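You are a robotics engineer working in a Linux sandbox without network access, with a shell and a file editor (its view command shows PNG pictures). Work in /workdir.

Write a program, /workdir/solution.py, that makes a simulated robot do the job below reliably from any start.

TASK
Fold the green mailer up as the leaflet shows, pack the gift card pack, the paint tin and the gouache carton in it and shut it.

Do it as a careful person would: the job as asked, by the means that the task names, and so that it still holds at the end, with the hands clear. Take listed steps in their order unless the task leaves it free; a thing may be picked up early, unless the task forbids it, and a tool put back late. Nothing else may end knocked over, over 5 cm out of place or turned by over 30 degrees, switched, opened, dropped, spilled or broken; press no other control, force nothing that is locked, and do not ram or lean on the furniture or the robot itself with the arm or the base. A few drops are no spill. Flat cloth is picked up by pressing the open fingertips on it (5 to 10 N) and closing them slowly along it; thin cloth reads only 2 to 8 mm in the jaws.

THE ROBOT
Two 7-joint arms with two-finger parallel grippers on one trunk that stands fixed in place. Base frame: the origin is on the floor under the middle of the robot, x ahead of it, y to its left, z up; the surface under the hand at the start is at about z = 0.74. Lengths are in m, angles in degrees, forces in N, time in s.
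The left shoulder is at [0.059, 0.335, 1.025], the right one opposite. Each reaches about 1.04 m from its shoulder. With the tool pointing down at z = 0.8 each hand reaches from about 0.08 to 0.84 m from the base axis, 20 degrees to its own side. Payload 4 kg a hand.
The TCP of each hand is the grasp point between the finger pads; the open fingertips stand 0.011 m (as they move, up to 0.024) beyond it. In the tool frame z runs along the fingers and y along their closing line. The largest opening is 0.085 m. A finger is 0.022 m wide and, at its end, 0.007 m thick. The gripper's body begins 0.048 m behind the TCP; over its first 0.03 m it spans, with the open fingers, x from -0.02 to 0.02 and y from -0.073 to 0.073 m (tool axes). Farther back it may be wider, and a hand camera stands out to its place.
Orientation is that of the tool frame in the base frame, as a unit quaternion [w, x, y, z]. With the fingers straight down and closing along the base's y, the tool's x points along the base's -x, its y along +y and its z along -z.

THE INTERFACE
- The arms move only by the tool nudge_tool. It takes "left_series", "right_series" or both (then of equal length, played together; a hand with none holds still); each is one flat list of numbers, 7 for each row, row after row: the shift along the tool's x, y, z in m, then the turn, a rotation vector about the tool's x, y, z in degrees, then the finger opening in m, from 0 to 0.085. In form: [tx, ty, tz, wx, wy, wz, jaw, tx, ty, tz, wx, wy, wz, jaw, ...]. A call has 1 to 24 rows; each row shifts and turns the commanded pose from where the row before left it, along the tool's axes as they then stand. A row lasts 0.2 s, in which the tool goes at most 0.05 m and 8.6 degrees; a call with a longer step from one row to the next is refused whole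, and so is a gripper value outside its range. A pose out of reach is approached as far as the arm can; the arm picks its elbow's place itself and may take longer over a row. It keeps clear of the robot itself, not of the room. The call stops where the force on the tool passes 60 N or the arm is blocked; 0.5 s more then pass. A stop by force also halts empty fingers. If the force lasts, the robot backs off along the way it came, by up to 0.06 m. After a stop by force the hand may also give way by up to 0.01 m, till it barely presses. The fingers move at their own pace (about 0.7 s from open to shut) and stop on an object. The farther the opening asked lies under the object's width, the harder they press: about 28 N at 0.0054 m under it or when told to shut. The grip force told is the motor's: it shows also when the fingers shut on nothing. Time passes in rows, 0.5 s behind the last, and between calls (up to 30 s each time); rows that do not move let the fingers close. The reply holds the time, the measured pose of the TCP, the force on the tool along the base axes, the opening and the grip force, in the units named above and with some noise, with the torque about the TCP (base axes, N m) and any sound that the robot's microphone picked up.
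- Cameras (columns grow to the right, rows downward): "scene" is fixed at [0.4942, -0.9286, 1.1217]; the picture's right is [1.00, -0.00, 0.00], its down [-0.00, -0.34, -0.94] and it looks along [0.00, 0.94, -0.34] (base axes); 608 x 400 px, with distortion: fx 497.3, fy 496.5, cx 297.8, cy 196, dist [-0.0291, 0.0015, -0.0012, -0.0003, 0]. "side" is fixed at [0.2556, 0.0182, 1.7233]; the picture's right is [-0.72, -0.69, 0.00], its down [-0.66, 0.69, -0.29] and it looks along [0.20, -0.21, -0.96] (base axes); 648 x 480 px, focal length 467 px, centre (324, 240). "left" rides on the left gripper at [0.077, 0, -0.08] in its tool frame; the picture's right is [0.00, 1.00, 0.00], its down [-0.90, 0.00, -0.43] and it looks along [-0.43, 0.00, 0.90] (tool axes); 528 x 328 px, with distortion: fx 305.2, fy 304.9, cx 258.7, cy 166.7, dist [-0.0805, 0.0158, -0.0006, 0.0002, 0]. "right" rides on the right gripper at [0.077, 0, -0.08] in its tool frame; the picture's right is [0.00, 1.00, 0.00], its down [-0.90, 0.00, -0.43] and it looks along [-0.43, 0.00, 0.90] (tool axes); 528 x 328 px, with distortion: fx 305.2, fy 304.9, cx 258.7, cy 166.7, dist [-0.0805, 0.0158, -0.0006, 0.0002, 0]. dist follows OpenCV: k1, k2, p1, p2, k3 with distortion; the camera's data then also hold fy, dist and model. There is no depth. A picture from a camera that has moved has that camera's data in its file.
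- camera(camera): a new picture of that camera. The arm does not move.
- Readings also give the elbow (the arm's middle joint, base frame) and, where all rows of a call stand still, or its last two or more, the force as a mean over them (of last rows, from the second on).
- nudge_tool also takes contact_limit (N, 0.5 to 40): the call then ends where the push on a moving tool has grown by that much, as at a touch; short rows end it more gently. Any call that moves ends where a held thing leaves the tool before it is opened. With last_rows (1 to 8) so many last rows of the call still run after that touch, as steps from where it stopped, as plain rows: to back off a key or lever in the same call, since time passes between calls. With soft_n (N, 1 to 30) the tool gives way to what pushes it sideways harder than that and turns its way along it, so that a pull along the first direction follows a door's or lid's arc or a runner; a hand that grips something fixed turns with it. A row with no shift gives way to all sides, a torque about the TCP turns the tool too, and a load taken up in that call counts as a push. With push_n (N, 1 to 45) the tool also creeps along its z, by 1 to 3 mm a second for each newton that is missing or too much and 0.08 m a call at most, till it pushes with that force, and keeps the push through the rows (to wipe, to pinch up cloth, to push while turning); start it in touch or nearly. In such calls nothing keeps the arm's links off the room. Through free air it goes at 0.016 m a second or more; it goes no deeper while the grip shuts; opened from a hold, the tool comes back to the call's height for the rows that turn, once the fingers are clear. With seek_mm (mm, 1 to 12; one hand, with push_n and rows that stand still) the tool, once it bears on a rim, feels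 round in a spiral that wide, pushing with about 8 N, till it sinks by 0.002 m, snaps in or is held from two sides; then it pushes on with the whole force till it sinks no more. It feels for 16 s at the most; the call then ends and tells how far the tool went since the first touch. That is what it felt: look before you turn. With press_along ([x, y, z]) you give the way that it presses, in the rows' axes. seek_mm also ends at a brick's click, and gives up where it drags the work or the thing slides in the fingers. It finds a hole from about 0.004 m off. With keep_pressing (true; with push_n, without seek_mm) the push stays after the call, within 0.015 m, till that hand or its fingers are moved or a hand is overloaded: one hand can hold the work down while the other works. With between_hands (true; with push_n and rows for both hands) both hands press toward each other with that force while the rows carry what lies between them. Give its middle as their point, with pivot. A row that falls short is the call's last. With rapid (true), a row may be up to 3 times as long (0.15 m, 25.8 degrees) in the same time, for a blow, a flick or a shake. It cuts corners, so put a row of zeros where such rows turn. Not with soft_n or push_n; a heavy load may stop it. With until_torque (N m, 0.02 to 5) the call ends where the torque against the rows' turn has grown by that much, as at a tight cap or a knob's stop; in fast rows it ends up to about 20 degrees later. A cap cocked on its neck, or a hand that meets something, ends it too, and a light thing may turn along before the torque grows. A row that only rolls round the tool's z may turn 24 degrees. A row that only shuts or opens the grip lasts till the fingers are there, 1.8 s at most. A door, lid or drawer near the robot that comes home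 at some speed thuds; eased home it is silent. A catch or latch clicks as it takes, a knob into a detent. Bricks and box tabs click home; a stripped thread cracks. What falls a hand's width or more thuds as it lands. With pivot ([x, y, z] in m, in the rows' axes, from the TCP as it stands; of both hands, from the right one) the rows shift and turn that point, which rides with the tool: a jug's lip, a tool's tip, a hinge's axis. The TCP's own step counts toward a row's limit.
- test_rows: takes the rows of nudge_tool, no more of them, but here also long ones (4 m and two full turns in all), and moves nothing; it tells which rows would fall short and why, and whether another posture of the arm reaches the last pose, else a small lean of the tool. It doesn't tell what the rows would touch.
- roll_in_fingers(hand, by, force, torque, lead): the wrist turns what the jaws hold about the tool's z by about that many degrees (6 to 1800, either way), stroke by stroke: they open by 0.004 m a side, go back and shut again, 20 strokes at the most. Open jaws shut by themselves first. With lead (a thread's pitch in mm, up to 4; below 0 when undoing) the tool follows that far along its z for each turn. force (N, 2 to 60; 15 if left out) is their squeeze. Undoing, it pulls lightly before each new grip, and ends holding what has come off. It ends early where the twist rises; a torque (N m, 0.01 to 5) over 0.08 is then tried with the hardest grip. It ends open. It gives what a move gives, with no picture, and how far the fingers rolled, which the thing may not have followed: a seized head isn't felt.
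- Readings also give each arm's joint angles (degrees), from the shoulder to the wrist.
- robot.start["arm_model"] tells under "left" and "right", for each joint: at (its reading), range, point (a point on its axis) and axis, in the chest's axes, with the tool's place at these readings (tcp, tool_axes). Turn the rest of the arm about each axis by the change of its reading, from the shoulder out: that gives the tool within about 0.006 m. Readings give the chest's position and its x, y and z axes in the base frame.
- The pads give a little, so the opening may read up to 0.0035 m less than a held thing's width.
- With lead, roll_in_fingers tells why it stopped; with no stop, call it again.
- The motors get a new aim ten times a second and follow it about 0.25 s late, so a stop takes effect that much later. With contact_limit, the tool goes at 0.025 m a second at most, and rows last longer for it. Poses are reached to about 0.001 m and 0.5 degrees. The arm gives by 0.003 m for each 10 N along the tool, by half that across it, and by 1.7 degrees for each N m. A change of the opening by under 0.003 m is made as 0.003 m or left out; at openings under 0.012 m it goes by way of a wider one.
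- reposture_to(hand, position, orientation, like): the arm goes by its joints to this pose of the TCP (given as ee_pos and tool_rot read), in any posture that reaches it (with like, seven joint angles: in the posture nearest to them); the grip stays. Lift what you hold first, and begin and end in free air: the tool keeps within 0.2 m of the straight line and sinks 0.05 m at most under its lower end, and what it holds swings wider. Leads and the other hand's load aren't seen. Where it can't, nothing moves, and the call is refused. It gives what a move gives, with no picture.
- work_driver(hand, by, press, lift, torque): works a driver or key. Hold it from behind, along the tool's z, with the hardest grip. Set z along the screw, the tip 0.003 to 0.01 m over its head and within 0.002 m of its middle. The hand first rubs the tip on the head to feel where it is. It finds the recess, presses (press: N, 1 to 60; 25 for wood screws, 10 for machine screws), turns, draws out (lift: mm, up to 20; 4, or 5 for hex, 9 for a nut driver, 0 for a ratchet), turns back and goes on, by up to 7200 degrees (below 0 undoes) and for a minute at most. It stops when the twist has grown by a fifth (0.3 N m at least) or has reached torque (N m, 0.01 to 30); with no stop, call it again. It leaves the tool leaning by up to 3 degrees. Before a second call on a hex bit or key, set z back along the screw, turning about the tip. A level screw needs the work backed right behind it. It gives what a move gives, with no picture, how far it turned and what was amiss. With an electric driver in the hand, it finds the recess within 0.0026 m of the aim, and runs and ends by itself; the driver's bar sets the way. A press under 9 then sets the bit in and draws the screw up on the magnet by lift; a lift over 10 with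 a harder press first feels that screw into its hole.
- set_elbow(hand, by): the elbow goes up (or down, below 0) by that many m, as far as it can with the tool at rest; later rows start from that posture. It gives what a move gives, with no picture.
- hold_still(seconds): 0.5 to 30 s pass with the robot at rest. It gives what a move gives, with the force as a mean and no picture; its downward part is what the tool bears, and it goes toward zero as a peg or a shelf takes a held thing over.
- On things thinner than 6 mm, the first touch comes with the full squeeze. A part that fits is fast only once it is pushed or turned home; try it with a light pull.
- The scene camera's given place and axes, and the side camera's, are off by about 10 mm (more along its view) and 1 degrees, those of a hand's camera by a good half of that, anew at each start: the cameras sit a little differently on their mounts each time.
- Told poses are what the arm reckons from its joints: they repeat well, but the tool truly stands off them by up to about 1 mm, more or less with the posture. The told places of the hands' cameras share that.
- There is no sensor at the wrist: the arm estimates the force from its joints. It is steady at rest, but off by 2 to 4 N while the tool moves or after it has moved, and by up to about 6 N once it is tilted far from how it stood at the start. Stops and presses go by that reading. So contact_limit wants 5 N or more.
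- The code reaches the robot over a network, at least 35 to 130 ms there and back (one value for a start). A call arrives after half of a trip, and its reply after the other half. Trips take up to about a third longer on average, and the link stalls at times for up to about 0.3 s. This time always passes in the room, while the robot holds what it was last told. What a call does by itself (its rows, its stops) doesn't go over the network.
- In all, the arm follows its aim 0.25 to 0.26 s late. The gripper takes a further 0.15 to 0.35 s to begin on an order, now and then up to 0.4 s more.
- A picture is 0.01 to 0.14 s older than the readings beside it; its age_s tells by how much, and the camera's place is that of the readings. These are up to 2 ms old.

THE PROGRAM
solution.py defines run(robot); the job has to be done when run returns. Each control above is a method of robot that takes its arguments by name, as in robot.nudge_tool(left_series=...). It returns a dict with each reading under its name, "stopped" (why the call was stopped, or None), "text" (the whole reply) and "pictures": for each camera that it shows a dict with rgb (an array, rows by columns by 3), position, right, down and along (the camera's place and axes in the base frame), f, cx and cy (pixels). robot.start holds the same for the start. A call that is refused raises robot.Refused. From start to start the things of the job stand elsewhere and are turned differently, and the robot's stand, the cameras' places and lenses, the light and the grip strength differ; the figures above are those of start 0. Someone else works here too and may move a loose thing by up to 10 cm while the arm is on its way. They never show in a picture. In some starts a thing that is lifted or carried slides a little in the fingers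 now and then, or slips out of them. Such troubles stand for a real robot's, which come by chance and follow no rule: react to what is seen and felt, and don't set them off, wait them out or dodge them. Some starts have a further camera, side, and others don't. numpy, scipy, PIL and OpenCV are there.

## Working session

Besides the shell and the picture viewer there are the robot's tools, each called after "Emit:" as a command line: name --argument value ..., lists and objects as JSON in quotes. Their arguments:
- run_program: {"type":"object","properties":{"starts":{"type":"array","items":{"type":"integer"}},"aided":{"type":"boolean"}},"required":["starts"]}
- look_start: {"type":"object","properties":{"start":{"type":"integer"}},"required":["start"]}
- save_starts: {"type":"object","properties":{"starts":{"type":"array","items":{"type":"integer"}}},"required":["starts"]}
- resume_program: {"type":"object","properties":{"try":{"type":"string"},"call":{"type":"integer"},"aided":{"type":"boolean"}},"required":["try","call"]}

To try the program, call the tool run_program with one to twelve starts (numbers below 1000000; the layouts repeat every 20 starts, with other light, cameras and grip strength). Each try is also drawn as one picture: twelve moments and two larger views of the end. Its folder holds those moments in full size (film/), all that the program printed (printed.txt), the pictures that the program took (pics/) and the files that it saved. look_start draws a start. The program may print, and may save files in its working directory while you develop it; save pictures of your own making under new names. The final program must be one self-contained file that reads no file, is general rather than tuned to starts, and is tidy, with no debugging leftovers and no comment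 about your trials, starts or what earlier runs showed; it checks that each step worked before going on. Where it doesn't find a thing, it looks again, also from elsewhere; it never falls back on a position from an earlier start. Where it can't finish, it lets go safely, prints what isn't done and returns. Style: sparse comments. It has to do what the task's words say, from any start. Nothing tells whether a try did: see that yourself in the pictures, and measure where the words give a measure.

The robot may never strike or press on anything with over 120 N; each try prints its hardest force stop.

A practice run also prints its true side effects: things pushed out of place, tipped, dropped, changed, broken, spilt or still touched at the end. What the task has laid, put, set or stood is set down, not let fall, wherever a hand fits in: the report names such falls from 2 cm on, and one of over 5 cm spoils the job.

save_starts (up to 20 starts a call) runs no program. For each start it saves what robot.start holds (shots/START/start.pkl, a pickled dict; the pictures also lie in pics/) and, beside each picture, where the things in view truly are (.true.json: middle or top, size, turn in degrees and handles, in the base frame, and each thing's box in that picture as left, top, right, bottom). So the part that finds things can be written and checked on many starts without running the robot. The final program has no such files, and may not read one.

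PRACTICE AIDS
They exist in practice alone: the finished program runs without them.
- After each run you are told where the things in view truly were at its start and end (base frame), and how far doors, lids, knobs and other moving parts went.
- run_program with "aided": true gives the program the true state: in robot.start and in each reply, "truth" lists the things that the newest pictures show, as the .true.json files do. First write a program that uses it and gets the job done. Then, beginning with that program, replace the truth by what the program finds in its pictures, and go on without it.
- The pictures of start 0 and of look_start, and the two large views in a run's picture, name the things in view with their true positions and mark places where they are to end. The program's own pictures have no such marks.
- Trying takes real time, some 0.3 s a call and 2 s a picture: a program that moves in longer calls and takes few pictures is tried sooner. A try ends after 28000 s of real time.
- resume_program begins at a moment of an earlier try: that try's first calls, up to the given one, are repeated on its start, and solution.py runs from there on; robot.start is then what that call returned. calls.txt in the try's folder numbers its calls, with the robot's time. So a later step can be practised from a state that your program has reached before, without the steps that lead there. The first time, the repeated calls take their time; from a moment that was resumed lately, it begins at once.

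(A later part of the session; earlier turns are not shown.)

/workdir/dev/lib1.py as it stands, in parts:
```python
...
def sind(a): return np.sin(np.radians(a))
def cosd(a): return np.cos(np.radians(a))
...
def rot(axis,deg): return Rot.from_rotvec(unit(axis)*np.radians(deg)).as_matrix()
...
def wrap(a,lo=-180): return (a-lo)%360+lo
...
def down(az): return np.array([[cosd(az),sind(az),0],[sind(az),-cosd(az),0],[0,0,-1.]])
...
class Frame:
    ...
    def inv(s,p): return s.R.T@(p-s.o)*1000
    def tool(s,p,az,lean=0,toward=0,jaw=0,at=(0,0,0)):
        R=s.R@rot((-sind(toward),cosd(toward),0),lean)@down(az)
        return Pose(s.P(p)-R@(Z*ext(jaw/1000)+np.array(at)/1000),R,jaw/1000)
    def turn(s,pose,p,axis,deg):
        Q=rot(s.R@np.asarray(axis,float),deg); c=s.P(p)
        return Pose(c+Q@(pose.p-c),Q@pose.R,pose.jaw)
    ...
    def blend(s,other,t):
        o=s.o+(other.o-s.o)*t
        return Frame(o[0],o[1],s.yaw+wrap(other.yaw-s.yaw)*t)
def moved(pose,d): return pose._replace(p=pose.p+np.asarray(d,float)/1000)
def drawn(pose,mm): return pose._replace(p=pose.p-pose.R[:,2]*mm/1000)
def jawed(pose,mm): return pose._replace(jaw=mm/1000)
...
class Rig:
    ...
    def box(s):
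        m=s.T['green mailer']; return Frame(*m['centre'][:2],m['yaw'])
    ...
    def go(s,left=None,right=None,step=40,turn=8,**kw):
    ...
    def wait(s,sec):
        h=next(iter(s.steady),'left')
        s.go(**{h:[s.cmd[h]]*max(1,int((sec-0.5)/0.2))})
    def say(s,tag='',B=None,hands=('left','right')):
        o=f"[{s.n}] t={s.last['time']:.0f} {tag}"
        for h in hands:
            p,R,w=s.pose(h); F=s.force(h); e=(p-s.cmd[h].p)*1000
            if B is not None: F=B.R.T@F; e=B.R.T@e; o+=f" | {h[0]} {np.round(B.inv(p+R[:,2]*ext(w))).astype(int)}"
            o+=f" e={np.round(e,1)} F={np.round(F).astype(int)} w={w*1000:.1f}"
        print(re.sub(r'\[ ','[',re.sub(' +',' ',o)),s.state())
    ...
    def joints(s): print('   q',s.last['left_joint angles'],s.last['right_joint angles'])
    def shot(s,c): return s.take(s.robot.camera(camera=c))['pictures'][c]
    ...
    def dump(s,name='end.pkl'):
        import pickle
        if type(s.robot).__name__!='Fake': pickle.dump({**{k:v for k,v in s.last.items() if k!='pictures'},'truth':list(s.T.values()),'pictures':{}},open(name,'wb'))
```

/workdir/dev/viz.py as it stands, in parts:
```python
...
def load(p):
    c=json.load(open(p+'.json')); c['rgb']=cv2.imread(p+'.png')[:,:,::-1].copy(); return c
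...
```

Emit:
resume_program --try "021_start4" --call 22 --aided true

```text
start 4: the program ran to its end; ended at 44 s after 1 calls; force stops 0; side effects: mailer front is still touched; picture: runs/022_start4/film.png
truly, at the start (base frame, m): green mailer middle [0.453, -0.18, 0.741], turned -98.0 degrees; gift card pack middle [0.484, 0.228, 0.752], turned -92.0 degrees; green mailer inside top [0.457, -0.181, 0.743], turned -98.0 degrees; paint tin middle [0.394, 0.227, 0.752], turned -87.0 degrees; gouache carton middle [0.567, 0.228, 0.753], turned -88.0 degrees; green mailer back wall middle [0.538, -0.192, 0.741], turned to -0.0 degrees (shut 90.0, open 0.0); green mailer left back ear middle [0.551, -0.084, 0.741], turned to 0.0 degrees (shut 90.0, open 0.0); goods tray middle [0.479, 0.228, 0.745], turned -90.0 degrees; green mailer left outer wall middle [0.469, -0.061, 0.741], turned to -0.0 degrees (shut 90.0, open 0.0); green mailer lid middle [0.621, -0.203, 0.741], turned to -0.0 degrees (shut 90.0, open 0.0); green mailer left lid wing middle [0.635, -0.104, 0.741], turned to 0.0 degrees (shut 90.0, open 0.0); green mailer left wall top middle [0.474, -0.027, 0.741], turned to 0.0 degrees (shut 90.0, open 0.0); green mailer right back ear middle [0.522, -0.299, 0.741], turned to 0.0 degrees (shut 90.0, open 0.0); green mailer front wall middle [0.369, -0.169, 0.741], turned to 0.0 degrees (shut 90.0, open 0.0); green mailer left inner wall middle [0.479, 0.007, 0.741], turned to 0.0 degrees (shut 90.0, open 0.0); green mailer left front ear middle [0.385, -0.061, 0.741], turned to -0.0 degrees (shut 90.0, open 0.0)
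truly, at the end (base frame, m): green mailer middle [0.432, -0.169, 0.742], turned -180.0 degrees; gift card pack middle [0.484, 0.228, 0.752], turned -92.0 degrees; green mailer inside top [0.432, -0.173, 0.743], turned -180.0 degrees; paint tin middle [0.394, 0.227, 0.752], turned -87.0 degrees; gouache carton middle [0.567, 0.228, 0.753], turned -88.0 degrees; green mailer front wall middle [0.432, -0.119, 0.773], turned to 96.8 degrees (shut 90.0, open 0.0); green mailer left front ear middle [0.541, -0.119, 0.771], turned to 0.0 degrees (shut 90.0, open 0.0); green mailer left outer wall middle [0.552, -0.169, 0.742], turned to 0.3 degrees (shut 90.0, open 0.0); green mailer left wall top middle [0.587, -0.169, 0.742], turned to 0.0 degrees (shut 90.0, open 0.0); green mailer back wall middle [0.433, -0.255, 0.742], turned to -0.0 degrees (shut 90.0, open 0.0); green mailer right front ear middle [0.324, -0.119, 0.772], turned to 0.0 degrees (shut 90.0, open 0.0); green mailer left back ear middle [0.541, -0.253, 0.742], turned to 0.3 degrees (shut 90.0, open 0.0); green mailer left inner wall middle [0.622, -0.169, 0.742], turned to 0.0 degrees (shut 90.0, open 0.0); green mailer right lid wing middle [0.332, -0.339, 0.742], turned to 0.0 degrees (shut 90.0, open 0.0); green mailer right outer wall middle [0.312, -0.17, 0.742], turned to -0.0 degrees (shut 90.0, open 0.0); green mailer lid middle [0.433, -0.339, 0.742], turned to -0.0 degrees (shut 90.0, open 0.0)
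truly, parts that move: green mailer back wall turns from 90 (shut) to 0 (open) degrees: -0 at the start, -0 to -0 on the way, -0 at the end; green mailer left back ear turns from 90 (shut) to 0 (open) degrees: 0 at the start, 0 to 0.3 on the way, 0.3 at the end; green mailer left outer wall turns from 90 (shut) to 0 (open) degrees: -0 at the start, -0 to 0.3 on the way, 0.3 at the end; green mailer lid turns from 90 (shut) to 0 (open) degrees: -0 at the start, -0 to -0 on the way, -0 at the end; green mailer left lid wing turns from 90 (shut) to 0 (open) degrees: 0 at the start, 0 to 0 on the way, 0 at the end; green mailer left wall top turns from 90 (shut) to 0 (open) degrees: 0 at the start, 0 to 0 on the way, 0 at the end; green mailer right back ear turns from 90 (shut) to 0 (open) degrees: 0 at the start, 0 to 0 on the way, 0 at the end; green mailer front wall turns from 90 (shut) to 0 (open) degrees: 0 at the start, 0 to 96.8 on the way, 96.8 at the end
[1] t=44 e=[0. 0. 0.] F=[-1 0 3] w=2.8 e=[0. 0. 0.] F=[1 0 1] w=0.0 [0.432, -0.169, 0.742] -180 0 fw=97
```

```bash
cd /workdir && cat dev/lib1.py dev/e8.py > solution.py && python3 dev/dry.py runs/022_start4/end.pkl
```

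```text
dry ok 22 calls 38 sDRY 2 run 123 g.go(left=A(80),right=R(120)); g.go(left=A(60),right=R(22)); {'left q7': 194.223}
DRY 3 run 123 g.go(left=A(80),right=R(120)); g.go(left=A(60),right=R(22)); {'left q7': 194.223}
DRY 4 run 125 g.go(left=[A(*w) for w in way[:6]]); g.say('58',B) {'left q7': 194.223}
DRY 5 run 126 g.go(left=[A(*w) for w in way[6:]]); g.say('112',B); g.shot( {'left far': 0.883, 'left q6': 121.954}
DRY 6 run 127 g.wait(3) {'left far': 0.883, 'left q6': 121.954}
DRY 7 run 128 g.go(left=[A(*w) for w in way[:4:-1]]); g.say('back',B) {'left far': 0.883, 'left q6': 121.954}
DRY 16 run 136 g.go(right=K(a,lean),left=A(fw),step=8,turn=6); g.say(a,B,(' {'left q7': 200.834}
DRY 17 run 136 g.go(right=K(a,lean),left=A(fw),step=8,turn=6); g.say(a,B,(' {'left q7': 224.335}
DRY 18 run 136 g.go(right=K(a,lean),left=A(fw),step=8,turn=6); g.say(a,B,(' {'left q7': 224.335}
DRY 19 run 137 g.wait(6); g.shot('scene'); g.say('dwelt',B) {'left q7': 224.335}
DRY 20 run 137 g.wait(6); g.shot('scene'); g.say('dwelt',B) {'left q7': 224.335}
DRY 21 run 138 g.go(right=[K(a,lean) for a,lean in ((135,25),(120,35),(100, {'left q7': 224.335}
DRY 22 run 139 g.go(right=B.tool((0,260,100),180,55,90),left=A(92)); g.say( {'left q7': 204.377}
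```

```bash
cd /workdir && cat > dev/e8.py <<'EOF'
HZ=1.35
FROM=1
def touch(B,p,n,az,lean,toward):
    t=B.tool(p,az,lean,toward); n=np.asarray(n,float); m=B.R@n
    return B.tool(np.asarray(p)+n*(HZ+11*abs(t.R[:,0]@m)+7*abs(t.R[:,1]@m)),az,lean,toward)
def grip(B,fw=90,ga=0,u=-45,r=36):
    return B.turn(B.turn(B.tool((u,-54,HZ+r),0),(0,-54,HZ),X,90-fw),(0,54,HZ),X,-ga)
def carry(g,B,B1,**kw):
    l=g.cmd['left']; n=2+int(abs(wrap(B1.yaw-B.yaw))/8)
    g.go(left=[moved(B.carry(l,B.blend(B1,t)),(0,0,0.5*(t<1))) for t in np.linspace(0,1,n)],**kw); return B1
def prebend(g,B):
    R=lambda z,d=0:B.tool((45+d,140+d/2,z),120,45,30)
    g.go(left=grip(B,90),right=R(120,40)); g.go(right=R(15)); g.go(right=R(3),step=5); g.say('pinned',B); g.steady={'left','right'}
    way=[(82,5),(74,10),(60,20),(48,32),(38,45),(28,58),(20,70),(12,82),(4,93),(-2,102)]
    g.go(left=[grip(B,*w) for w in way[:6]]); g.say('58',B)
    g.go(left=[grip(B,*w) for w in way[6:]]); g.say('102',B); g.shot('scene'); g.joints()
    g.wait(3)
    g.go(left=[grip(B,*w) for w in way[:4:-1]]); g.say('back',B)
    g.go(right=[R(20,10),R(70,130)]); g.say('free',B); g.steady={'left'}
    g.go(left=[grip(B,*w) for w in ((38,45),(50,32),(62,20),(76,10),(90,0),(105,0))]); g.say('down',B); g.shot('scene')
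def overfold(g,B):
    def K(a,lean,r=48,gap=0):
        n=np.array([0,sind(a),-cosd(a)])
        return touch(B,np.array([0,54+r*cosd(a),HZ+r*sind(a)])+n*gap,n,180,lean,90)
    g.go(right=[B.tool((150,215,60),180,60,90),B.tool((0,200,40),180,60,90),B.tool((0,140,38),180,60,90)]); g.joints()
    for a,lean,fw in ((55,60,105),(70,57,105),(85,52,105),(100,45,95),(115,38,80),(128,30,66),(138,25,60),(148,22,60)):
        g.go(right=K(a,lean),left=grip(B,fw),step=8,turn=6); g.say(a,B,('right',))
    g.wait(6); g.shot('scene'); g.say('dwelt',B)
    g.go(right=[K(a,lean) for a,lean in ((135,25),(120,35),(100,45),(80,52),(60,55))],step=10); g.say('rest',B); g.shot('scene')
    g.go(right=B.tool((100,200,120),180,45,90),left=grip(B,92)); g.say('end',B)
def run(robot):
    g=Rig(robot); g.steady={'left'}
    for h in g.cmd: g.cmd[h]=jawed(g.cmd[h],0)
    B=Frame(0.366,-0.209,-90)
    prebend(g,B)
    B=carry(g,B,Frame(0.41,-0.21,-135),right=B.tool((260,160,100),150,50,60)); g.say('carried',B)
    overfold(g,B); g.dump()
EOF
python3 - <<'EOF'
import pickle,numpy as np
exec(open('/workdir/dev/lib1.py').read())
s=pickle.load(open('/workdir/runs/022_start4/end.pkl','rb'))
B=Frame(0.366,-0.209,-90)
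p=B.turn(B.tool((-45,-54,37.35),0),(0,-54,1.35),X,-7)
q=Rot.from_matrix(p.R).as_quat(); s['left_ee_pos']=p.p; s['left_tool_rot']=[q[3],*q[:3]]; s['left_joint angles'][6]=10
pickle.dump(s,open('/workdir/v/s21.pkl','wb'))
EOF
cat dev/lib1.py dev/e8.py > solution.py && python3 dev/dry.py v/s21.pkl
```

```text
dry ok 23 calls 41 sDRY 8 prebend 132 g.go(right=[R(20,10),R(70,130)]); g.say('free',B); g.steady= {'right leaflet': 0.662}
DRY 10 carry 123 g.go(left=[moved(B.carry(l,B.blend(B1,t)),(0,0,0.5*(t<1))) f {'right q6': 140.351, 'right leaflet': 0.693, 'right far': 0.737}
DRY 11 overfold 138 g.go(right=[B.tool((150,215,60),180,60,90),B.tool((0,200,40) {'right far': 0.734, 'right q6': 133.134, 'right leaflet': 0.739}
DRY 12 overfold 140 g.go(right=K(a,lean),left=grip(B,fw),step=8,turn=6); g.say(a {'right q6': 110.174, 'right leaflet': 0.692}
DRY 17 overfold 140 g.go(right=K(a,lean),left=grip(B,fw),step=8,turn=6); g.say(a {'left q6 low': 9.782}
DRY 18 overfold 140 g.go(right=K(a,lean),left=grip(B,fw),step=8,turn=6); g.say(a {'left q6 low': 6.14}
DRY 19 overfold 140 g.go(right=K(a,lean),left=grip(B,fw),step=8,turn=6); g.say(a {'left q6 low': 7.84}
DRY 20 overfold 141 g.wait(6); g.shot('scene'); g.say('dwelt',B) {'left q6 low': 7.84}
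DRY 21 overfold 141 g.wait(6); g.shot('scene'); g.say('dwelt',B) {'left q6 low': 7.84}
DRY 22 overfold 142 g.go(right=[K(a,lean) for a,lean in ((135,25),(120,35),(100, {'left q6 low': 7.84}
DRY 23 overfold 143 g.go(right=B.tool((100,200,120),180,45,90),left=grip(B,92)); {'left q6 low': 10.316}
```

```bash
cd /workdir && python3 - <<'EOF'
s=open('dev/e8.py').read()
s=s.replace("Frame(0.41,-0.21,-135),right=B.tool((260,160,100),150,50,60)","Frame(0.43,-0.17,-180),right=B.tool((300,110,150),90,40,0)")
s=s.replace("[B.tool((150,215,60),180,60,90),B.tool((0,200,40),180,60,90),B.tool((0,140,38),180,60,90)]","[B.tool((0,260,60),180,60,90),B.tool((0,200,40),180,60,90),B.tool((0,140,38),180,60,90)]")
s=s.replace("(115,38,80),(128,30,66),(138,25,60),(148,22,60)","(115,38,82),(128,32,72),(138,30,72),(148,30,72)").replace("(135,25),(120,35)","(135,30),(120,35)")
s=s.replace("R(70,130)]","R(40,60),B.tool((260,150,100),100,40,10)]")
open('dev/e8.py','w').write(s)
EOF
cat dev/lib1.py dev/e8.py > solution.py && python3 dev/dry.py v/s21.pkl
```

```text
dry ok 23 calls 42 s
```

Emit:
resume_program --try "021_start4" --call 21 --aided true

```text
start 4: the program ran to its end; ended at 82 s after 27 calls; force stops 0; side effects: mailer front is still touched; picture: runs/023_start4/film.png
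truly, at the start (base frame, m): green mailer middle [0.453, -0.18, 0.741], turned -98.0 degrees; gift card pack middle [0.484, 0.228, 0.752], turned -92.0 degrees; green mailer inside top [0.457, -0.181, 0.743], turned -98.0 degrees; paint tin middle [0.394, 0.227, 0.752], turned -87.0 degrees; gouache carton middle [0.567, 0.228, 0.753], turned -88.0 degrees; green mailer back wall middle [0.538, -0.192, 0.741], turned to -0.0 degrees (shut 90.0, open 0.0); green mailer left back ear middle [0.551, -0.084, 0.741], turned to 0.0 degrees (shut 90.0, open 0.0); goods tray middle [0.479, 0.228, 0.745], turned -90.0 degrees; green mailer left outer wall middle [0.469, -0.061, 0.741], turned to -0.0 degrees (shut 90.0, open 0.0); green mailer lid middle [0.621, -0.203, 0.741], turned to -0.0 degrees (shut 90.0, open 0.0); green mailer left lid wing middle [0.635, -0.104, 0.741], turned to 0.0 degrees (shut 90.0, open 0.0); green mailer left wall top middle [0.474, -0.027, 0.741], turned to 0.0 degrees (shut 90.0, open 0.0); green mailer right back ear middle [0.522, -0.299, 0.741], turned to 0.0 degrees (shut 90.0, open 0.0); green mailer front wall middle [0.369, -0.169, 0.741], turned to 0.0 degrees (shut 90.0, open 0.0); green mailer left inner wall middle [0.479, 0.007, 0.741], turned to 0.0 degrees (shut 90.0, open 0.0); green mailer left front ear middle [0.385, -0.061, 0.741], turned to -0.0 degrees (shut 90.0, open 0.0)
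truly, at the end (base frame, m): green mailer middle [0.433, -0.171, 0.742], turned -180.0 degrees; gift card pack middle [0.484, 0.228, 0.752], turned -92.0 degrees; green mailer inside top [0.433, -0.175, 0.743], turned -180.0 degrees; paint tin middle [0.394, 0.227, 0.752], turned -87.0 degrees; gouache carton middle [0.567, 0.228, 0.753], turned -88.0 degrees; green mailer front wall middle [0.433, -0.118, 0.773], turned to 91.7 degrees (shut 90.0, open 0.0); green mailer left front ear middle [0.541, -0.118, 0.772], turned to 0.0 degrees (shut 90.0, open 0.0); green mailer left outer wall middle [0.553, -0.171, 0.742], turned to 0.3 degrees (shut 90.0, open 0.0); green mailer back wall middle [0.433, -0.233, 0.772], turned to 75.9 degrees (shut 90.0, open 0.0); green mailer right lid wing middle [0.333, -0.264, 0.85], turned to 0.3 degrees (shut 90.0, open 0.0); green mailer left back ear middle [0.542, -0.232, 0.771], turned to -1.0 degrees (shut 90.0, open 0.0); green mailer left wall top middle [0.588, -0.17, 0.742], turned to -0.0 degrees (shut 90.0, open 0.0); green mailer tuck flap middle [0.433, -0.299, 0.921], turned to 0.1 degrees (shut 90.0, open 0.0); green mailer right front ear middle [0.324, -0.118, 0.772], turned to 0.0 degrees (shut 90.0, open 0.0); green mailer lid middle [0.433, -0.264, 0.85], turned to -12.4 degrees (shut 90.0, open 0.0); green mailer left lid wing middle [0.533, -0.263, 0.85], turned to 0.0 degrees (shut 90.0, open 0.0)
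truly, parts that move: green mailer back wall turns from 90 (shut) to 0 (open) degrees: -0 at the start, -0 to 140.1 on the way, 75.9 at the end; green mailer left back ear turns from 90 (shut) to 0 (open) degrees: 0 at the start, -7.9 to 0.1 on the way, -1 at the end; green mailer left outer wall turns from 90 (shut) to 0 (open) degrees: -0 at the start, -0 to 0.3 on the way, 0.3 at the end; green mailer lid turns from 90 (shut) to 0 (open) degrees: -0 at the start, -28.9 to 10.3 on the way, -12.4 at the end; green mailer left lid wing turns from 90 (shut) to 0 (open) degrees: 0 at the start, 0 to 0 on the way, 0 at the end; green mailer left wall top turns from 90 (shut) to 0 (open) degrees: 0 at the start, 0 to 0 on the way, -0 at the end; green mailer right back ear turns from 90 (shut) to 0 (open) degrees: 0 at the start, -7.9 to 0.2 on the way, -1 at the end; green mailer front wall turns from 90 (shut) to 0 (open) degrees: 0 at the start, 0 to 105.4 on the way, 91.7 at the end
 -6 2] w=3.2 | r [45 142 7] e=[0.3 2.3 3.6] F=[0 4 5] w=0.0 [0.392, -0.206, 0.792] -91 46 bw=35 fw=43 l=10
[5] t=47 102 | l [-44 80 145] e=[0.8 -2.2 3. ] F=[1 -1 7] w=3.2 | r [45 142 6] e=[0.2 2.2 3.5] F=[0 3 5] w=0.0 [0.433, -0.207, 0.795] -91 95 bw=95 fw=6
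   q [41.4, 59.2, -22.5, 38.9, 10.8, 90.3, 35.6] [-17.7, 63.0, -9.0, 76.3, -25.2, 74.5, 55.8]
[8] t=52 back | l [-45 -6 127] e=[0.2 0.1 -2.2] F=[2 1 0] w=3.2 | r [45 142 6] e=[-0.1 1.8 3.5] F=[0 3 6] w=0.0 [0.395, -0.207, 0.786] -90 53 bw=52 fw=33 l=2
[9] t=54 free | l [-45 -6 126] e=[-0.1 -0.5 -2.3] F=[1 1 0] w=2.8 | r [260 150 100] e=[0.2 0.2 -0.1] F=[-1 -2 -3] w=0.0 [0.395, -0.206, 0.786] -90 52 bw=51 fw=34
[10] t=56 down | l [-44 -45 37] e=[0.9 0.3 1.3] F=[1 -1 8] w=2.8 | r [260 150 100] e=[0.1 0.3 -0.5] F=[0 -1 -1] w=0.0 [0.366, -0.208, 0.741] -90 0 bw=43 fw=105 l=2
[12] t=60 carried | l [-45 -46 36] e=[-0. -1. 0.3] F=[2 0 6] w=3.2 | r [-46 339 149] e=[-0.3 -0.4 -1. ] F=[0 0 -1] w=0.0 [0.433, -0.17, 0.741] -179 0 bw=40 fw=105 l=1
   q [43.0, 69.4, -32.8, 41.4, 37.8, 88.8, 114.3] [-43.1, 59.6, -10.5, 102.8, -40.8, 66.0, 68.4]
[14] t=64 55 | r [1 88 36] e=[0.5 -0.3 -0.4] F=[0 0 -1] w=0.0 [0.432, -0.17, 0.742] -180 0 bw=58 fw=105 l=3
[15] t=65 70 | r [1 77 43] e=[0.8 0.1 -0.9] F=[0 0 -2] w=0.0 [0.432, -0.17, 0.742] 180 0 bw=67 fw=105 l=3
[16] t=66 85 | r [0 64 48] e=[0.3 0.1 -0.9] F=[2 0 -4] w=0.0 [0.432, -0.17, 0.742] 180 0 bw=81 fw=105 l=3
[17] t=67 100 | r [1 52 49] e=[0.6 1.3 -0.3] F=[1 3 -1] w=0.0 [0.432, -0.169, 0.742] 180 1 bw=94 fw=96 l=3
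[18] t=68 115 | r [0 39 47] e=[0.5 0.8 0.3] F=[0 3 1] w=0.0 [0.432, -0.169, 0.742] 179 1 bw=110 fw=83 l=3
[19] t=69 128 | r [1 29 41] e=[0.8 2.1 -0.1] F=[-1 6 2] w=0.0 [0.432, -0.168, 0.742] 179 0 bw=123 fw=72 l=-1
[20] t=70 138 | r [0 23 37] e=[0.3 2.8 1.8] F=[1 6 5] w=0.0 [0.433, -0.168, 0.741] 179 0 bw=130 fw=72 l=-14
[21] t=71 148 | r [0 18 33] e=[0.2 3.8 4.8] F=[3 8 13] w=0.0 [0.433, -0.168, 0.741] 179 0 bw=138 fw=72 lbe=-2 l=-25 rbe=-2
[24] t=77 dwelt | l [-46 -67 36] e=[-1. -2.1 0.2] F=[-1 -2 5] w=3.2 | r [0 17 32] e=[0.3 2.5 3.4] F=[2 6 9] w=0.0 [0.433, -0.168, 0.741] 179 0 bw=140 fw=72 lbe=-8 l=-29 rbe=-8
[25] t=80 rest | l [-45 -65 35] e=[-0.2 -0.1 -0.1] F=[0 -2 6] w=2.8 | r [0 85 38] e=[0.4 0.3 -0.8] F=[1 -2 0] w=0.0 [0.433, -0.17, 0.742] -180 0 bw=78 fw=72 lbe=-1 l=-12 rbe=-1
[27] t=82 end | l [-45 -52 37] e=[0.1 0.4 -0. ] F=[0 -1 5] w=2.8 | r [100 201 119] e=[0.3 0.8 -0.8] F=[0 -2 -1] w=0.0 [0.433, -0.171, 0.742] -180 0 bw=76 fw=92 lbe=-1 l=-12
```

```bash
cd /workdir && cat runs/023_start4/calls.txt | tail -30 | cut -c1-100 && ls runs/023_start4/pics
```

```text
19 36.0 s nudge_tool
20 37.5 s nudge_tool
21 38.7 s nudge_tool
22 42.0 s nudge_tool
23 43.1 s nudge_tool
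24 44.3 s nudge_tool
25 46.0 s nudge_tool
26 47.4 s nudge_tool
27 47.4 s camera
28 50.4 s nudge_tool
29 52.0 s nudge_tool
30 54.2 s nudge_tool
31 56.2 s nudge_tool
32 56.2 s camera
33 59.6 s nudge_tool
34 61.9 s nudge_tool
35 63.9 s nudge_tool
36 64.8 s nudge_tool
37 65.8 s nudge_tool
38 66.7 s nudge_tool
39 67.9 s nudge_tool
40 68.8 s nudge_tool
41 69.8 s nudge_tool
42 70.7 s nudge_tool
43 76.1 s nudge_tool
44 77.2 s nudge_tool
45 77.3 s camera
46 80.2 s nudge_tool
47 80.3 s camera
48 82.0 s nudge_tool
035_scene.json
035_scene.png
041_scene.json
041_scene.png
057_scene.json
057_scene.png
059_scene.json
059_scene.png
```

View /workdir/runs/023_start4/film.png

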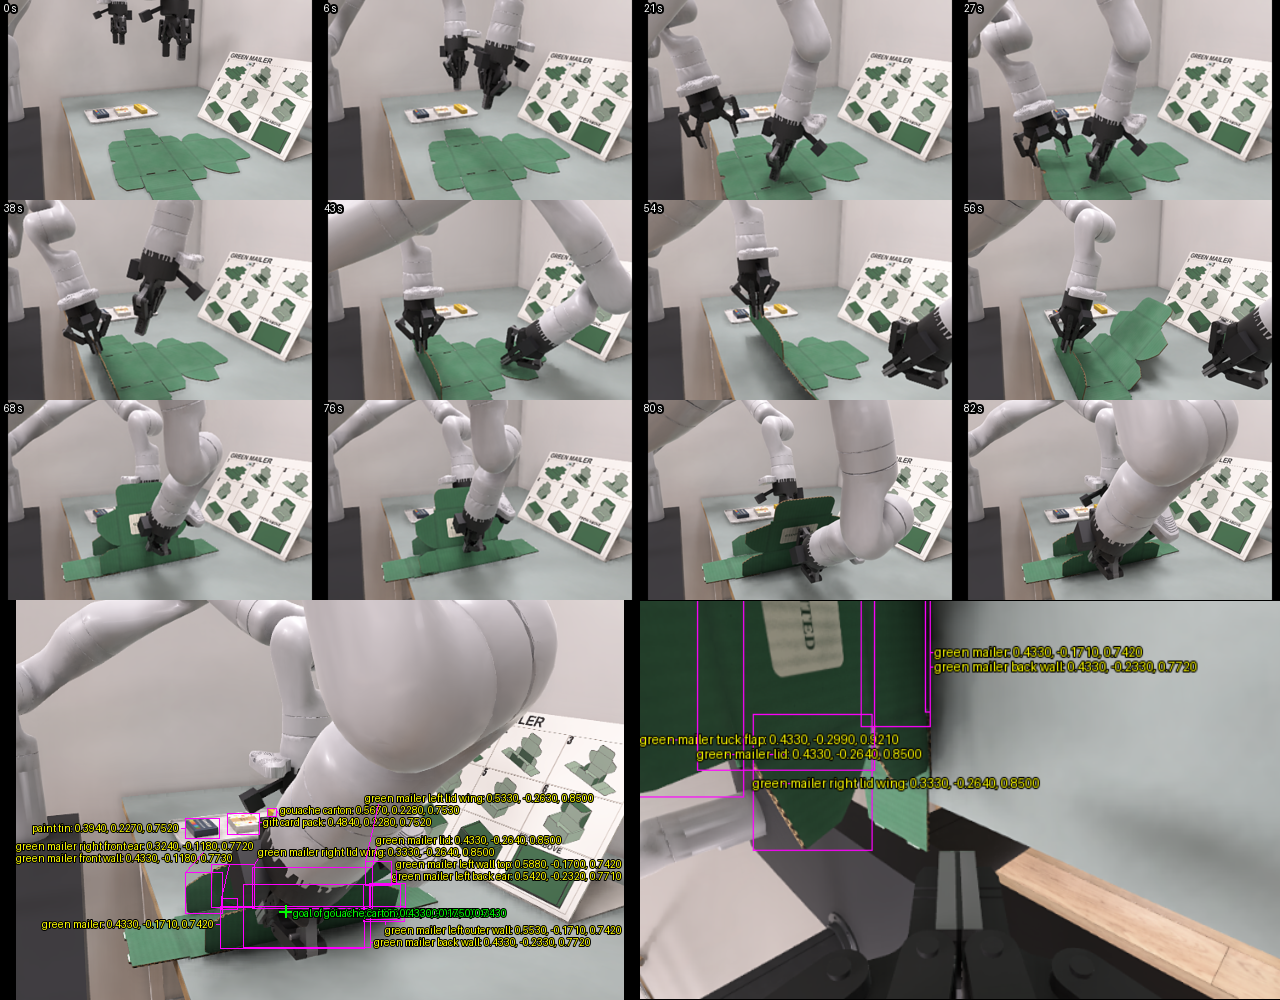

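```bash
cd /workdir && python3 - <<'EOF'
s=open('dev/e8.py').read()
head=s[:s.index('def run(robot)')]
open('dev/f1.py','w').write(head)
EOF
cat > dev/e9.py <<'EOF'
def ear(g,B,s,h='right'):
    def E(e,gap=0,r=38,z=34):
        d=np.array([cosd(e),-s*sind(e),0]); n=np.array([sind(e),s*cosd(e),0])
        return touch(B,np.array([85,s*55,z])+r*d+gap*n,n,-90,45,0)
    g.go(**{h:[drawn(E(0,14),70),E(0,14)]})
    for e in ((0,20,45),(70,90),(110,125),(140,)):
        g.go(**{h:[E(x) for x in e]},step=10); g.say(e[-1],B,(h,))
    g.wait(3); g.say('dwelt',B,(h,))
    g.go(**{h:[E(115,2),E(90,4),drawn(E(85,8),70)]},step=15); g.say('rest',B,(h,))
def chain(a,t,s):
    m=(a+t)/2
    return np.array([88+63.3*cosd(a)+6.7*cosd(m)+s*cosd(t),0,HZ+63.3*sind(a)+6.7*sind(m)+s*sind(t)])
def nrm(a): return np.array([sind(a),0,-cosd(a)])
def roll(g,B,h='right',v=-8):
    V=Y*v; l=g.cmd['left']; RO=lambda a:B.turn(l,(-88,0,0),Y,-a)
    def lead(a,t,s,lean,jaw=0):
        return B.tool(chain(a,t,s)+V+nrm(t)*(HZ+3.5*abs(sind(t+lean))),-90,lean,0,jaw,(0,jaw/2+3.5,0))
    def fork(a,t,s,r):
        p=chain(a,t,s)+nrm(t)*HZ; q=np.array([88+r*cosd(a),0,HZ+r*sind(a)])+nrm(a)*HZ; d=p-q
        return B.tool((p+q)/2+V,-90,np.degrees(np.arctan2(d[2],-d[0])),0,np.linalg.norm(d))
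    g.go(right=B.tool((260,v,60),-90,58,0)); g.go(left=[RO(5),RO(10)],right=B.tool((250,v,20),-90,58,0)); g.say('rolled',B); g.joints()
    g.go(right=B.tool((190,v,20),-90,58,0),step=15); g.say('under',B); g.shot('scene')
    g.go(left=[RO(5),RO(0)],right=[B.tool((191,v,27),-90,58,0),B.tool((190,v,36),-90,58,0)]); g.say('down',B)
    for a,t in ((25,41),(35,59),(45,81),(52,108)):
        g.go(right=lead(a,t,42,58),step=8); g.say((a,t),B,(h,))
    g.go(right=lead(56,130,43,58,25),step=5); g.say((56,130),B,(h,)); g.shot('scene')
    for f in ((58,145,45,45),(75,152,43,45),(90,160,42,45),(90,185,42,43),(90,215,42,40),(90,240,40,32),(90,258,38,28)):
        g.go(right=fork(*f),step=4,turn=4); g.say(f,B,(h,))
    g.go(right=[B.tool((84.6,v,28),-90,0,0,j) for j in (12,9)]); g.say('9',B,(h,))
    g.go(right=[B.tool((84.6,v,28),-90,0,0,9)._replace(jaw=0)]); g.say('shut',B,(h,)); g.shot('scene'); g.shot('right')
def run(robot):
    g=Rig(robot); g.steady={'left'}
    for h in g.cmd: g.cmd[h]=jawed(g.cmd[h],0)
    B=Frame(0.433,-0.170,-180); g.cmd['left']=grip(B,72)
    def K(a,lean,r=48,gap=0):
        n=np.array([0,sind(a),-cosd(a)])
        return touch(B,np.array([0,54+r*cosd(a),HZ+r*sind(a)])+n*gap,n,180,lean,90)
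    for a in (156,164):
        g.go(right=K(a,30),step=4); g.say(a,B,('right',))
    g.wait(6); g.say('dwelt',B)
    g.go(right=[K(a,lean) for a,lean in ((135,30),(120,35),(100,45),(80,52),(60,55))],step=10); g.say('rest',B)
    g.go(right=B.tool((100,200,120),180,45,90),left=grip(B,90)); g.say('end',B)
    B1=Frame(0.43,-0.22,-90)
    g.go(right=B.tool((100,330,150),180,45,90))
    B=carry(g,B,B1,right=B1.tool((260,0,130),-90,45,0)); g.say('carried',B); g.joints()
    ear(g,B,1); ear(g,B,-1); g.shot('scene')
    roll(g,B); g.dump()
EOF
cat dev/lib1.py dev/f1.py dev/e9.py > solution.py && python3 dev/dry.py runs/023_start4/end.pkl
```

```text
dry ok 43 calls 81 sDRY 8 run 185 g.go(right=B.tool((100,200,120),180,45,90),left=grip(B,90)); {'left far': 0.714}
DRY 9 run 187 g.go(right=B.tool((100,330,150),180,45,90)) {'left far': 0.714}
DRY 10 carry 123 g.go(left=[moved(B.carry(l,B.blend(B1,t)),(0,0,0.5*(t<1))) f {'left far': 0.714, 'right q7': 239.039}
DRY 11 carry 123 g.go(left=[moved(B.carry(l,B.blend(B1,t)),(0,0,0.5*(t<1))) f {'right q7': 239.039}
DRY 12 ear 148 g.go(**{h:[drawn(E(0,14),70),E(0,14)]}) {'right q7': 238.023}
DRY 13 ear 150 g.go(**{h:[E(x) for x in e]},step=10); g.say(e[-1],B,(h,)) {'right q7': 243.346}
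DRY 14 ear 150 g.go(**{h:[E(x) for x in e]},step=10); g.say(e[-1],B,(h,)) {'right q7': 246.41}
DRY 15 ear 150 g.go(**{h:[E(x) for x in e]},step=10); g.say(e[-1],B,(h,)) {'right q7': 246.826}
DRY 16 ear 150 g.go(**{h:[E(x) for x in e]},step=10); g.say(e[-1],B,(h,)) {'right q7': 246.555}
DRY 18 ear 152 g.go(**{h:[E(115,2),E(90,4),drawn(E(85,8),70)]},step=15); g. {'right q7': 246.894}
DRY 19 ear 148 g.go(**{h:[drawn(E(0,14),70),E(0,14)]}) {'right q7': 257.258}
DRY 20 ear 150 g.go(**{h:[E(x) for x in e]},step=10); g.say(e[-1],B,(h,)) {'right q7': 256.446}
DRY 21 ear 150 g.go(**{h:[E(x) for x in e]},step=10); g.say(e[-1],B,(h,)) {'right q7': 251.556}
DRY 22 ear 150 g.go(**{h:[E(x) for x in e]},step=10); g.say(e[-1],B,(h,)) {'right q7': 251.445, 'hands 16-3': 0.007}
DRY 23 ear 150 g.go(**{h:[E(x) for x in e]},step=10); g.say(e[-1],B,(h,)) {'right q7': 252.25, 'hands 16-3': -0.0}
DRY 24 ear 151 g.wait(3); g.say('dwelt',B,(h,)) {'hands 16-3': -0.0}
DRY 25 ear 152 g.go(**{h:[E(115,2),E(90,4),drawn(E(85,8),70)]},step=15); g. {'right q7': 251.577, 'hands 16-3': 0.006}
DRY 26 roll 164 g.go(right=B.tool((260,v,60),-90,58,0)); g.go(left=[RO(5),RO {'right q7': 246.984}
DRY 27 roll 164 g.go(right=B.tool((260,v,60),-90,58,0)); g.go(left=[RO(5),RO {'right q7': 249.049}
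DRY 28 roll 165 g.go(right=B.tool((190,v,20),-90,58,0),step=15); g.say('unde {'right q7': 251.549}
DRY 29 roll 166 g.go(left=[RO(5),RO(0)],right=[B.tool((191,v,27),-90,58,0),B {'right q7': 251.127}
DRY 30 roll 168 g.go(right=lead(a,t,42,58),step=8); g.say((a,t),B,(h,)) {'right q7': 250.381}
DRY 31 roll 168 g.go(right=lead(a,t,42,58),step=8); g.say((a,t),B,(h,)) {'right q7': 249.619}
DRY 32 roll 168 g.go(right=lead(a,t,42,58),step=8); g.say((a,t),B,(h,)) {'right q7': 248.961}
DRY 33 roll 168 g.go(right=lead(a,t,42,58),step=8); g.say((a,t),B,(h,)) {'right q7': 249.078}
DRY 34 roll 169 g.go(right=lead(56,130,43,58,25),step=5); g.say((56,130),B,( {'right q7': 250.783}
DRY 35 roll 171 g.go(right=fork(*f),step=4,turn=4); g.say(f,B,(h,)) {'right q7': 253.605}
DRY 36 roll 171 g.go(right=fork(*f),step=4,turn=4); g.say(f,B,(h,)) {'right q7': 253.039, 'hands 19-3': 0.002}
DRY 37 roll 171 g.go(right=fork(*f),step=4,turn=4); g.say(f,B,(h,)) {'right q7': 249.168, 'hands 19-3': -0.002, 'hands 19-4': -0.015}
DRY 38 roll 171 g.go(right=fork(*f),step=4,turn=4); g.say(f,B,(h,)) {'right q7': 241.902, 'hands 19-4': -0.015, 'hands 19-11': -0.018}
DRY 39 roll 171 g.go(right=fork(*f),step=4,turn=4); g.say(f,B,(h,)) {'right q7': 222.472, 'hands 19-11': -0.032, 'hands 18-16': -0.039, 'hands 15-14': -0.044}
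DRY 40 roll 171 g.go(right=fork(*f),step=4,turn=4); g.say(f,B,(h,)) {'right q7': 179.678, 'hands 13-18': -0.053}
DRY 41 roll 171 g.go(right=fork(*f),step=4,turn=4); g.say(f,B,(h,)) {'right q7': 167.466, 'hands 13-18': -0.052}
DRY 42 roll 172 g.go(right=[B.tool((84.6,v,28),-90,0,0,j) for j in (12,9)]); {'right q7': 175.2, 'hands 15-15': -0.041}
DRY 43 roll 173 g.go(right=[B.tool((84.6,v,28),-90,0,0,9)._replace(jaw=0)]); {'right q7': 175.2, 'hands 15-15': -0.041}
```

```bash
cd /workdir && python3 - <<'EOF'
s=open('dev/lib1.py').read()
s=s.replace("""def tool(s,p,az,lean=0,toward=0,jaw=0,at=(0,0,0)):
        R=s.R@rot((-sind(toward),cosd(toward),0),lean)@down(az)""","""def tool(s,p,az,lean=0,toward=0,jaw=0,at=(0,0,0),side=0):
        R=s.R@rot((-sind(toward),cosd(toward),0),lean)@down(az)@rot(Y,side)""")
open('dev/lib1.py','w').write(s)
EOF
cat > dev/f1.py <<'EOF'
HZ=1.35
SIDE=22
def touch(B,p,n,az,lean,toward):
    t=B.tool(p,az,lean,toward); n=np.asarray(n,float); m=B.R@n
    return B.tool(np.asarray(p)+n*(HZ+10*abs(t.R[:,0]@m)+5*abs(t.R[:,1]@m)),az,lean,toward)
def grip(B,fw=90,ga=0,jaw=0,u=-50,r=36):
    return B.turn(B.turn(B.tool((u,-54,HZ+r),0,jaw=jaw,side=SIDE),(0,-54,HZ),X,90-fw),(0,54,HZ),X,-ga)
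def carry(g,B,B1,h='left',**kw):
    l=g.cmd[h]; n=2+int(abs(wrap(B1.yaw-B.yaw))/8)
    g.go(**{h:[moved(B.carry(l,B.blend(B1,t)),(0,0,0.5*(t<1))) for t in np.linspace(0,1,n)]},**kw); return B1
def hook(g,B):
    def H(a,r=63,dip=11,jaw=70,lean=15,gap=0):
        return B.tool((-58,-54-r*cosd(a)-gap,HZ+r*sind(a)),0,lean,-90,jaw,(0,jaw/2,-dip),SIDE)
    g.go(left=drawn(H(0,gap=3),80)); g.joints(); g.go(left=drawn(H(0,gap=3),20)); g.go(left=H(0,gap=3),step=6)
    g.go(left=H(0,gap=-1.5),step=2)
    g.go(left=[H(a,gap=-1.5) for a in (8,20,35,50,75)],step=4); g.say('hooked',B)
    g.go(left=[H(75,gap=-1.5,dip=25),H(75,gap=-1.5,dip=25,jaw=40),H(75,gap=-1.5,dip=25,jaw=14)],step=4)
    g.go(left=[grip(B,75)]); g.say('pinch',B); g.steady={'left'}
    g.go(right=moved(g.cmd['right'],(0,-60,120)))
def prebend(g,B):
    R=lambda z,d=0:B.tool((45+d,140+d/2,z),120,45,30)
    g.go(left=grip(B,90),right=R(100,40)); g.go(right=R(15)); g.go(right=R(3),step=5); g.say('pinned',B); g.steady={'left','right'}
    way=[(82,5),(74,10),(60,20),(48,32),(38,45),(28,58),(20,70),(12,82),(6,95),(0,108)]
    g.go(left=[grip(B,*w) for w in way]); g.say('top',B); g.joints()
    g.wait(3)
    g.go(left=[grip(B,*w) for w in way[:4:-1]]); g.say('back',B)
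    g.go(right=[R(20,10),R(40,60),B.tool((260,150,100),100,40,10)]); g.steady={'left'}
    g.go(left=[grip(B,*w) for w in ((38,45),(50,32),(62,20),(76,10),(90,0),(105,0))]); g.say('down',B)
def overfold(g,B):
    def K(a,lean,r=48,gap=0):
        n=np.array([0,sind(a),-cosd(a)])
        return touch(B,np.array([0,54+r*cosd(a),HZ+r*sind(a)])+n*gap,n,180,lean,90)
    g.go(right=[B.tool((0,260,60),180,60,90),B.tool((0,200,40),180,60,90),B.tool((0,140,38),180,60,90)]); g.joints()
    way=((55,60,105),(70,57,105),(85,52,105),(100,45,95),(115,38,82),(128,32,72),(138,30,72),(148,30,72))
    g.go(right=[K(a,lean) for a,lean,fw in way],left=[grip(B,fw) for a,lean,fw in way],step=8,turn=6); g.say(148,B,('right',))
    for a in (155,162): g.go(right=K(a,30),step=4); g.say(a,B,('right',))
    g.wait(6); g.say('dwelt',B)
    g.go(right=[K(a,lean) for a,lean in ((135,30),(120,35),(100,45),(80,52),(60,55))],step=10); g.say('rest',B)
    g.go(right=B.tool((60,280,140),180,45,90),left=grip(B,90)); g.say('end',B)
def ear(g,B,s,h='right'):
    def E(e,gap=0,r=38,z=34):
        d=np.array([cosd(e),-s*sind(e),0]); n=np.array([sind(e),s*cosd(e),0])
        return touch(B,np.array([85,s*55,z])+r*d+gap*n,n,-90,45,0)
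    g.go(**{h:[drawn(E(0,14),70),E(0,14)]})
    for e in ((0,20,45),(70,90),(110,125),(140,)):
        g.go(**{h:[E(x) for x in e]},step=10); g.say(e[-1],B,(h,))
    g.wait(3); g.say('dwelt',B,(h,))
    g.go(**{h:[E(115,2),E(90,4),drawn(E(85,8),70)]},step=15); g.say('rest',B,(h,))
def chain(a,t,s):
    m=(a+t)/2
    return np.array([88+63.3*cosd(a)+6.7*cosd(m)+s*cosd(t),0,HZ+63.3*sind(a)+6.7*sind(m)+s*sind(t)])
def nrm(a): return np.array([sind(a),0,-cosd(a)])
def roll(g,B,h='right',v=-8):
    V=Y*v; l=g.cmd['left']; RO=lambda a:B.turn(l,(-88,0,0),Y,-a)
    def lead(a,t,s,lean,jaw=0):
        return B.tool(chain(a,t,s)+V+nrm(t)*(HZ+3.5*abs(sind(t+lean))),-90,lean,0,jaw,(0,jaw/2+3.5,0))
    def fork(a,t,s,r):
        p=chain(a,t,s)+nrm(t)*HZ; q=np.array([88+r*cosd(a),0,HZ+r*sind(a)])+nrm(a)*HZ; d=p-q
        return B.tool((p+q)/2+V,-90,np.degrees(np.arctan2(d[2],-d[0])),0,np.linalg.norm(d))
    g.go(right=B.tool((260,v,60),-90,58,0)); g.go(left=[RO(5),RO(10)],right=B.tool((250,v,20),-90,58,0)); g.say('rolled',B); g.joints()
    g.go(right=B.tool((190,v,20),-90,58,0),step=15); g.say('under',B); g.shot('scene')
    g.go(left=[RO(5),RO(0)],right=[B.tool((191,v,27),-90,58,0),B.tool((190,v,36),-90,58,0)]); g.say('down',B)
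    for a,t in ((25,41),(35,59),(45,81),(52,108)):
        g.go(right=lead(a,t,42,58),step=8); g.say((a,t),B,(h,))
    g.go(right=lead(56,130,43,58,25),step=5); g.say((56,130),B,(h,)); g.shot('scene')
    for f in ((58,145,45,45),(75,152,43,45),(90,160,42,45),(90,185,42,43),(90,215,42,40),(90,240,40,32),(90,258,38,28)):
        g.go(right=fork(*f),step=4,turn=4); g.say(f,B,(h,))
    g.go(right=[B.tool((84.6,v,28),-90,0,0,j) for j in (12,9)]); g.say('9',B,(h,))
    g.go(right=[B.tool((84.6,v,28),-90,0,0,9)._replace(jaw=0)]); g.say('shut',B,(h,)); g.shot('scene'); g.shot('right')
EOF
cat > dev/e9.py <<'EOF'
def run(robot):
    g=Rig(robot); B=g.box()
    if type(robot).__name__=='Fake':
        B=Frame(0.366,-0.21,-90)
        g.go(left=B.tool((-85,-20,81),90,10,180),right=B.tool((55,10,0),45,15,60))
    else: g.cmd['right']=moved(g.cmd['right'],(3.6,-0.7,-8.2))
    for h in g.cmd: g.cmd[h]=jawed(g.cmd[h],0)
    g.steady={'right'}
    hook(g,B); prebend(g,B)
    B=carry(g,B,Frame(0.41,-0.15,-170),right=B.tool((300,110,150),90,40,0)); g.say('carried',B)
    overfold(g,B)
    B1=Frame(0.44,-0.22,-60)
    B=carry(g,B,B1,right=B1.tool((300,-100,130),-90,45,0)); g.say('carried',B); g.joints()
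    ear(g,B,1); ear(g,B,-1); g.shot('scene')
    roll(g,B); g.dump()
EOF
cat dev/lib1.py dev/f1.py dev/e9.py > solution.py && python3 dev/dry.py shots/4/start.pkl
```

```text
dry ok 61 calls 118 sDRY 3 hook 127 g.go(left=drawn(H(0,gap=3),80)); g.joints(); g.go(left=drawn {'left q6 low': 5.598}
DRY 4 hook 127 g.go(left=drawn(H(0,gap=3),80)); g.joints(); g.go(left=drawn {'left q6 low': 5.709}
DRY 5 hook 127 g.go(left=drawn(H(0,gap=3),80)); g.joints(); g.go(left=drawn {'left q6 low': 7.332}
DRY 6 hook 128 g.go(left=H(0,gap=-1.5),step=2) {'left q6 low': 7.827}
DRY 7 hook 129 g.go(left=[H(a,gap=-1.5) for a in (8,20,35,50,75)],step=4);  {'left q6 low': 3.872}
DRY 8 hook 130 g.go(left=[H(75,gap=-1.5,dip=25),H(75,gap=-1.5,dip=25,jaw=40 {'left q6 low': 4.247}
DRY 9 hook 131 g.go(left=[grip(B,75)]); g.say('pinch',B); g.steady={'left'} {'left q6 low': 4.071}
DRY 10 hook 132 g.go(right=moved(g.cmd['right'],(0,-60,120))) {'left q6 low': 4.071}
DRY 11 prebend 135 g.go(left=grip(B,90),right=R(100,40)); g.go(right=R(15)); g. {'left q6 low': 3.276}
DRY 19 carry 123 g.go(**{h:[moved(B.carry(l,B.blend(B1,t)),(0,0,0.5*(t<1))) f {'left far': 0.722}
DRY 20 overfold 146 g.go(right=[B.tool((0,260,60),180,60,90),B.tool((0,200,40),1 {'left far': 0.722}
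DRY 21 overfold 148 g.go(right=[K(a,lean) for a,lean,fw in way],left=[grip(B,fw) {'left far': 0.722}
DRY 28 carry 123 g.go(**{h:[moved(B.carry(l,B.blend(B1,t)),(0,0,0.5*(t<1))) f {'right q6': 115.34}
DRY 29 carry 123 g.go(**{h:[moved(B.carry(l,B.blend(B1,t)),(0,0,0.5*(t<1))) f {'right q6': 115.34}
DRY 30 ear 157 g.go(**{h:[drawn(E(0,14),70),E(0,14)]}) {'right q6': 112.114}
DRY 44 roll 173 g.go(right=B.tool((260,v,60),-90,58,0)); g.go(left=[RO(5),RO {'right q6': 132.944, 'right far': 0.74, 'right leaflet': 0.678}
DRY 45 roll 173 g.go(right=B.tool((260,v,60),-90,58,0)); g.go(left=[RO(5),RO {'right far': 0.737, 'right q6': 131.548, 'right leaflet': 0.687, 'left q6 low': 2.109, 'left q7': 175.71}
DRY 46 roll 174 g.go(right=B.tool((190,v,20),-90,58,0),step=15); g.say('unde {'left q6 low': 2.109, 'left q7': 175.71, 'right far': 0.725, 'right q6': 121.418, 'right leaflet': 0.681}
DRY 47 roll 175 g.go(left=[RO(5),RO(0)],right=[B.tool((191,v,27),-90,58,0),B {'left q6 low': 8.194, 'right q6': 109.008}
DRY 48 roll 177 g.go(right=lead(a,t,42,58),step=8); g.say((a,t),B,(h,)) {'right q6': 109.423}
DRY 49 roll 177 g.go(right=lead(a,t,42,58),step=8); g.say((a,t),B,(h,)) {'right q6': 108.937}
```

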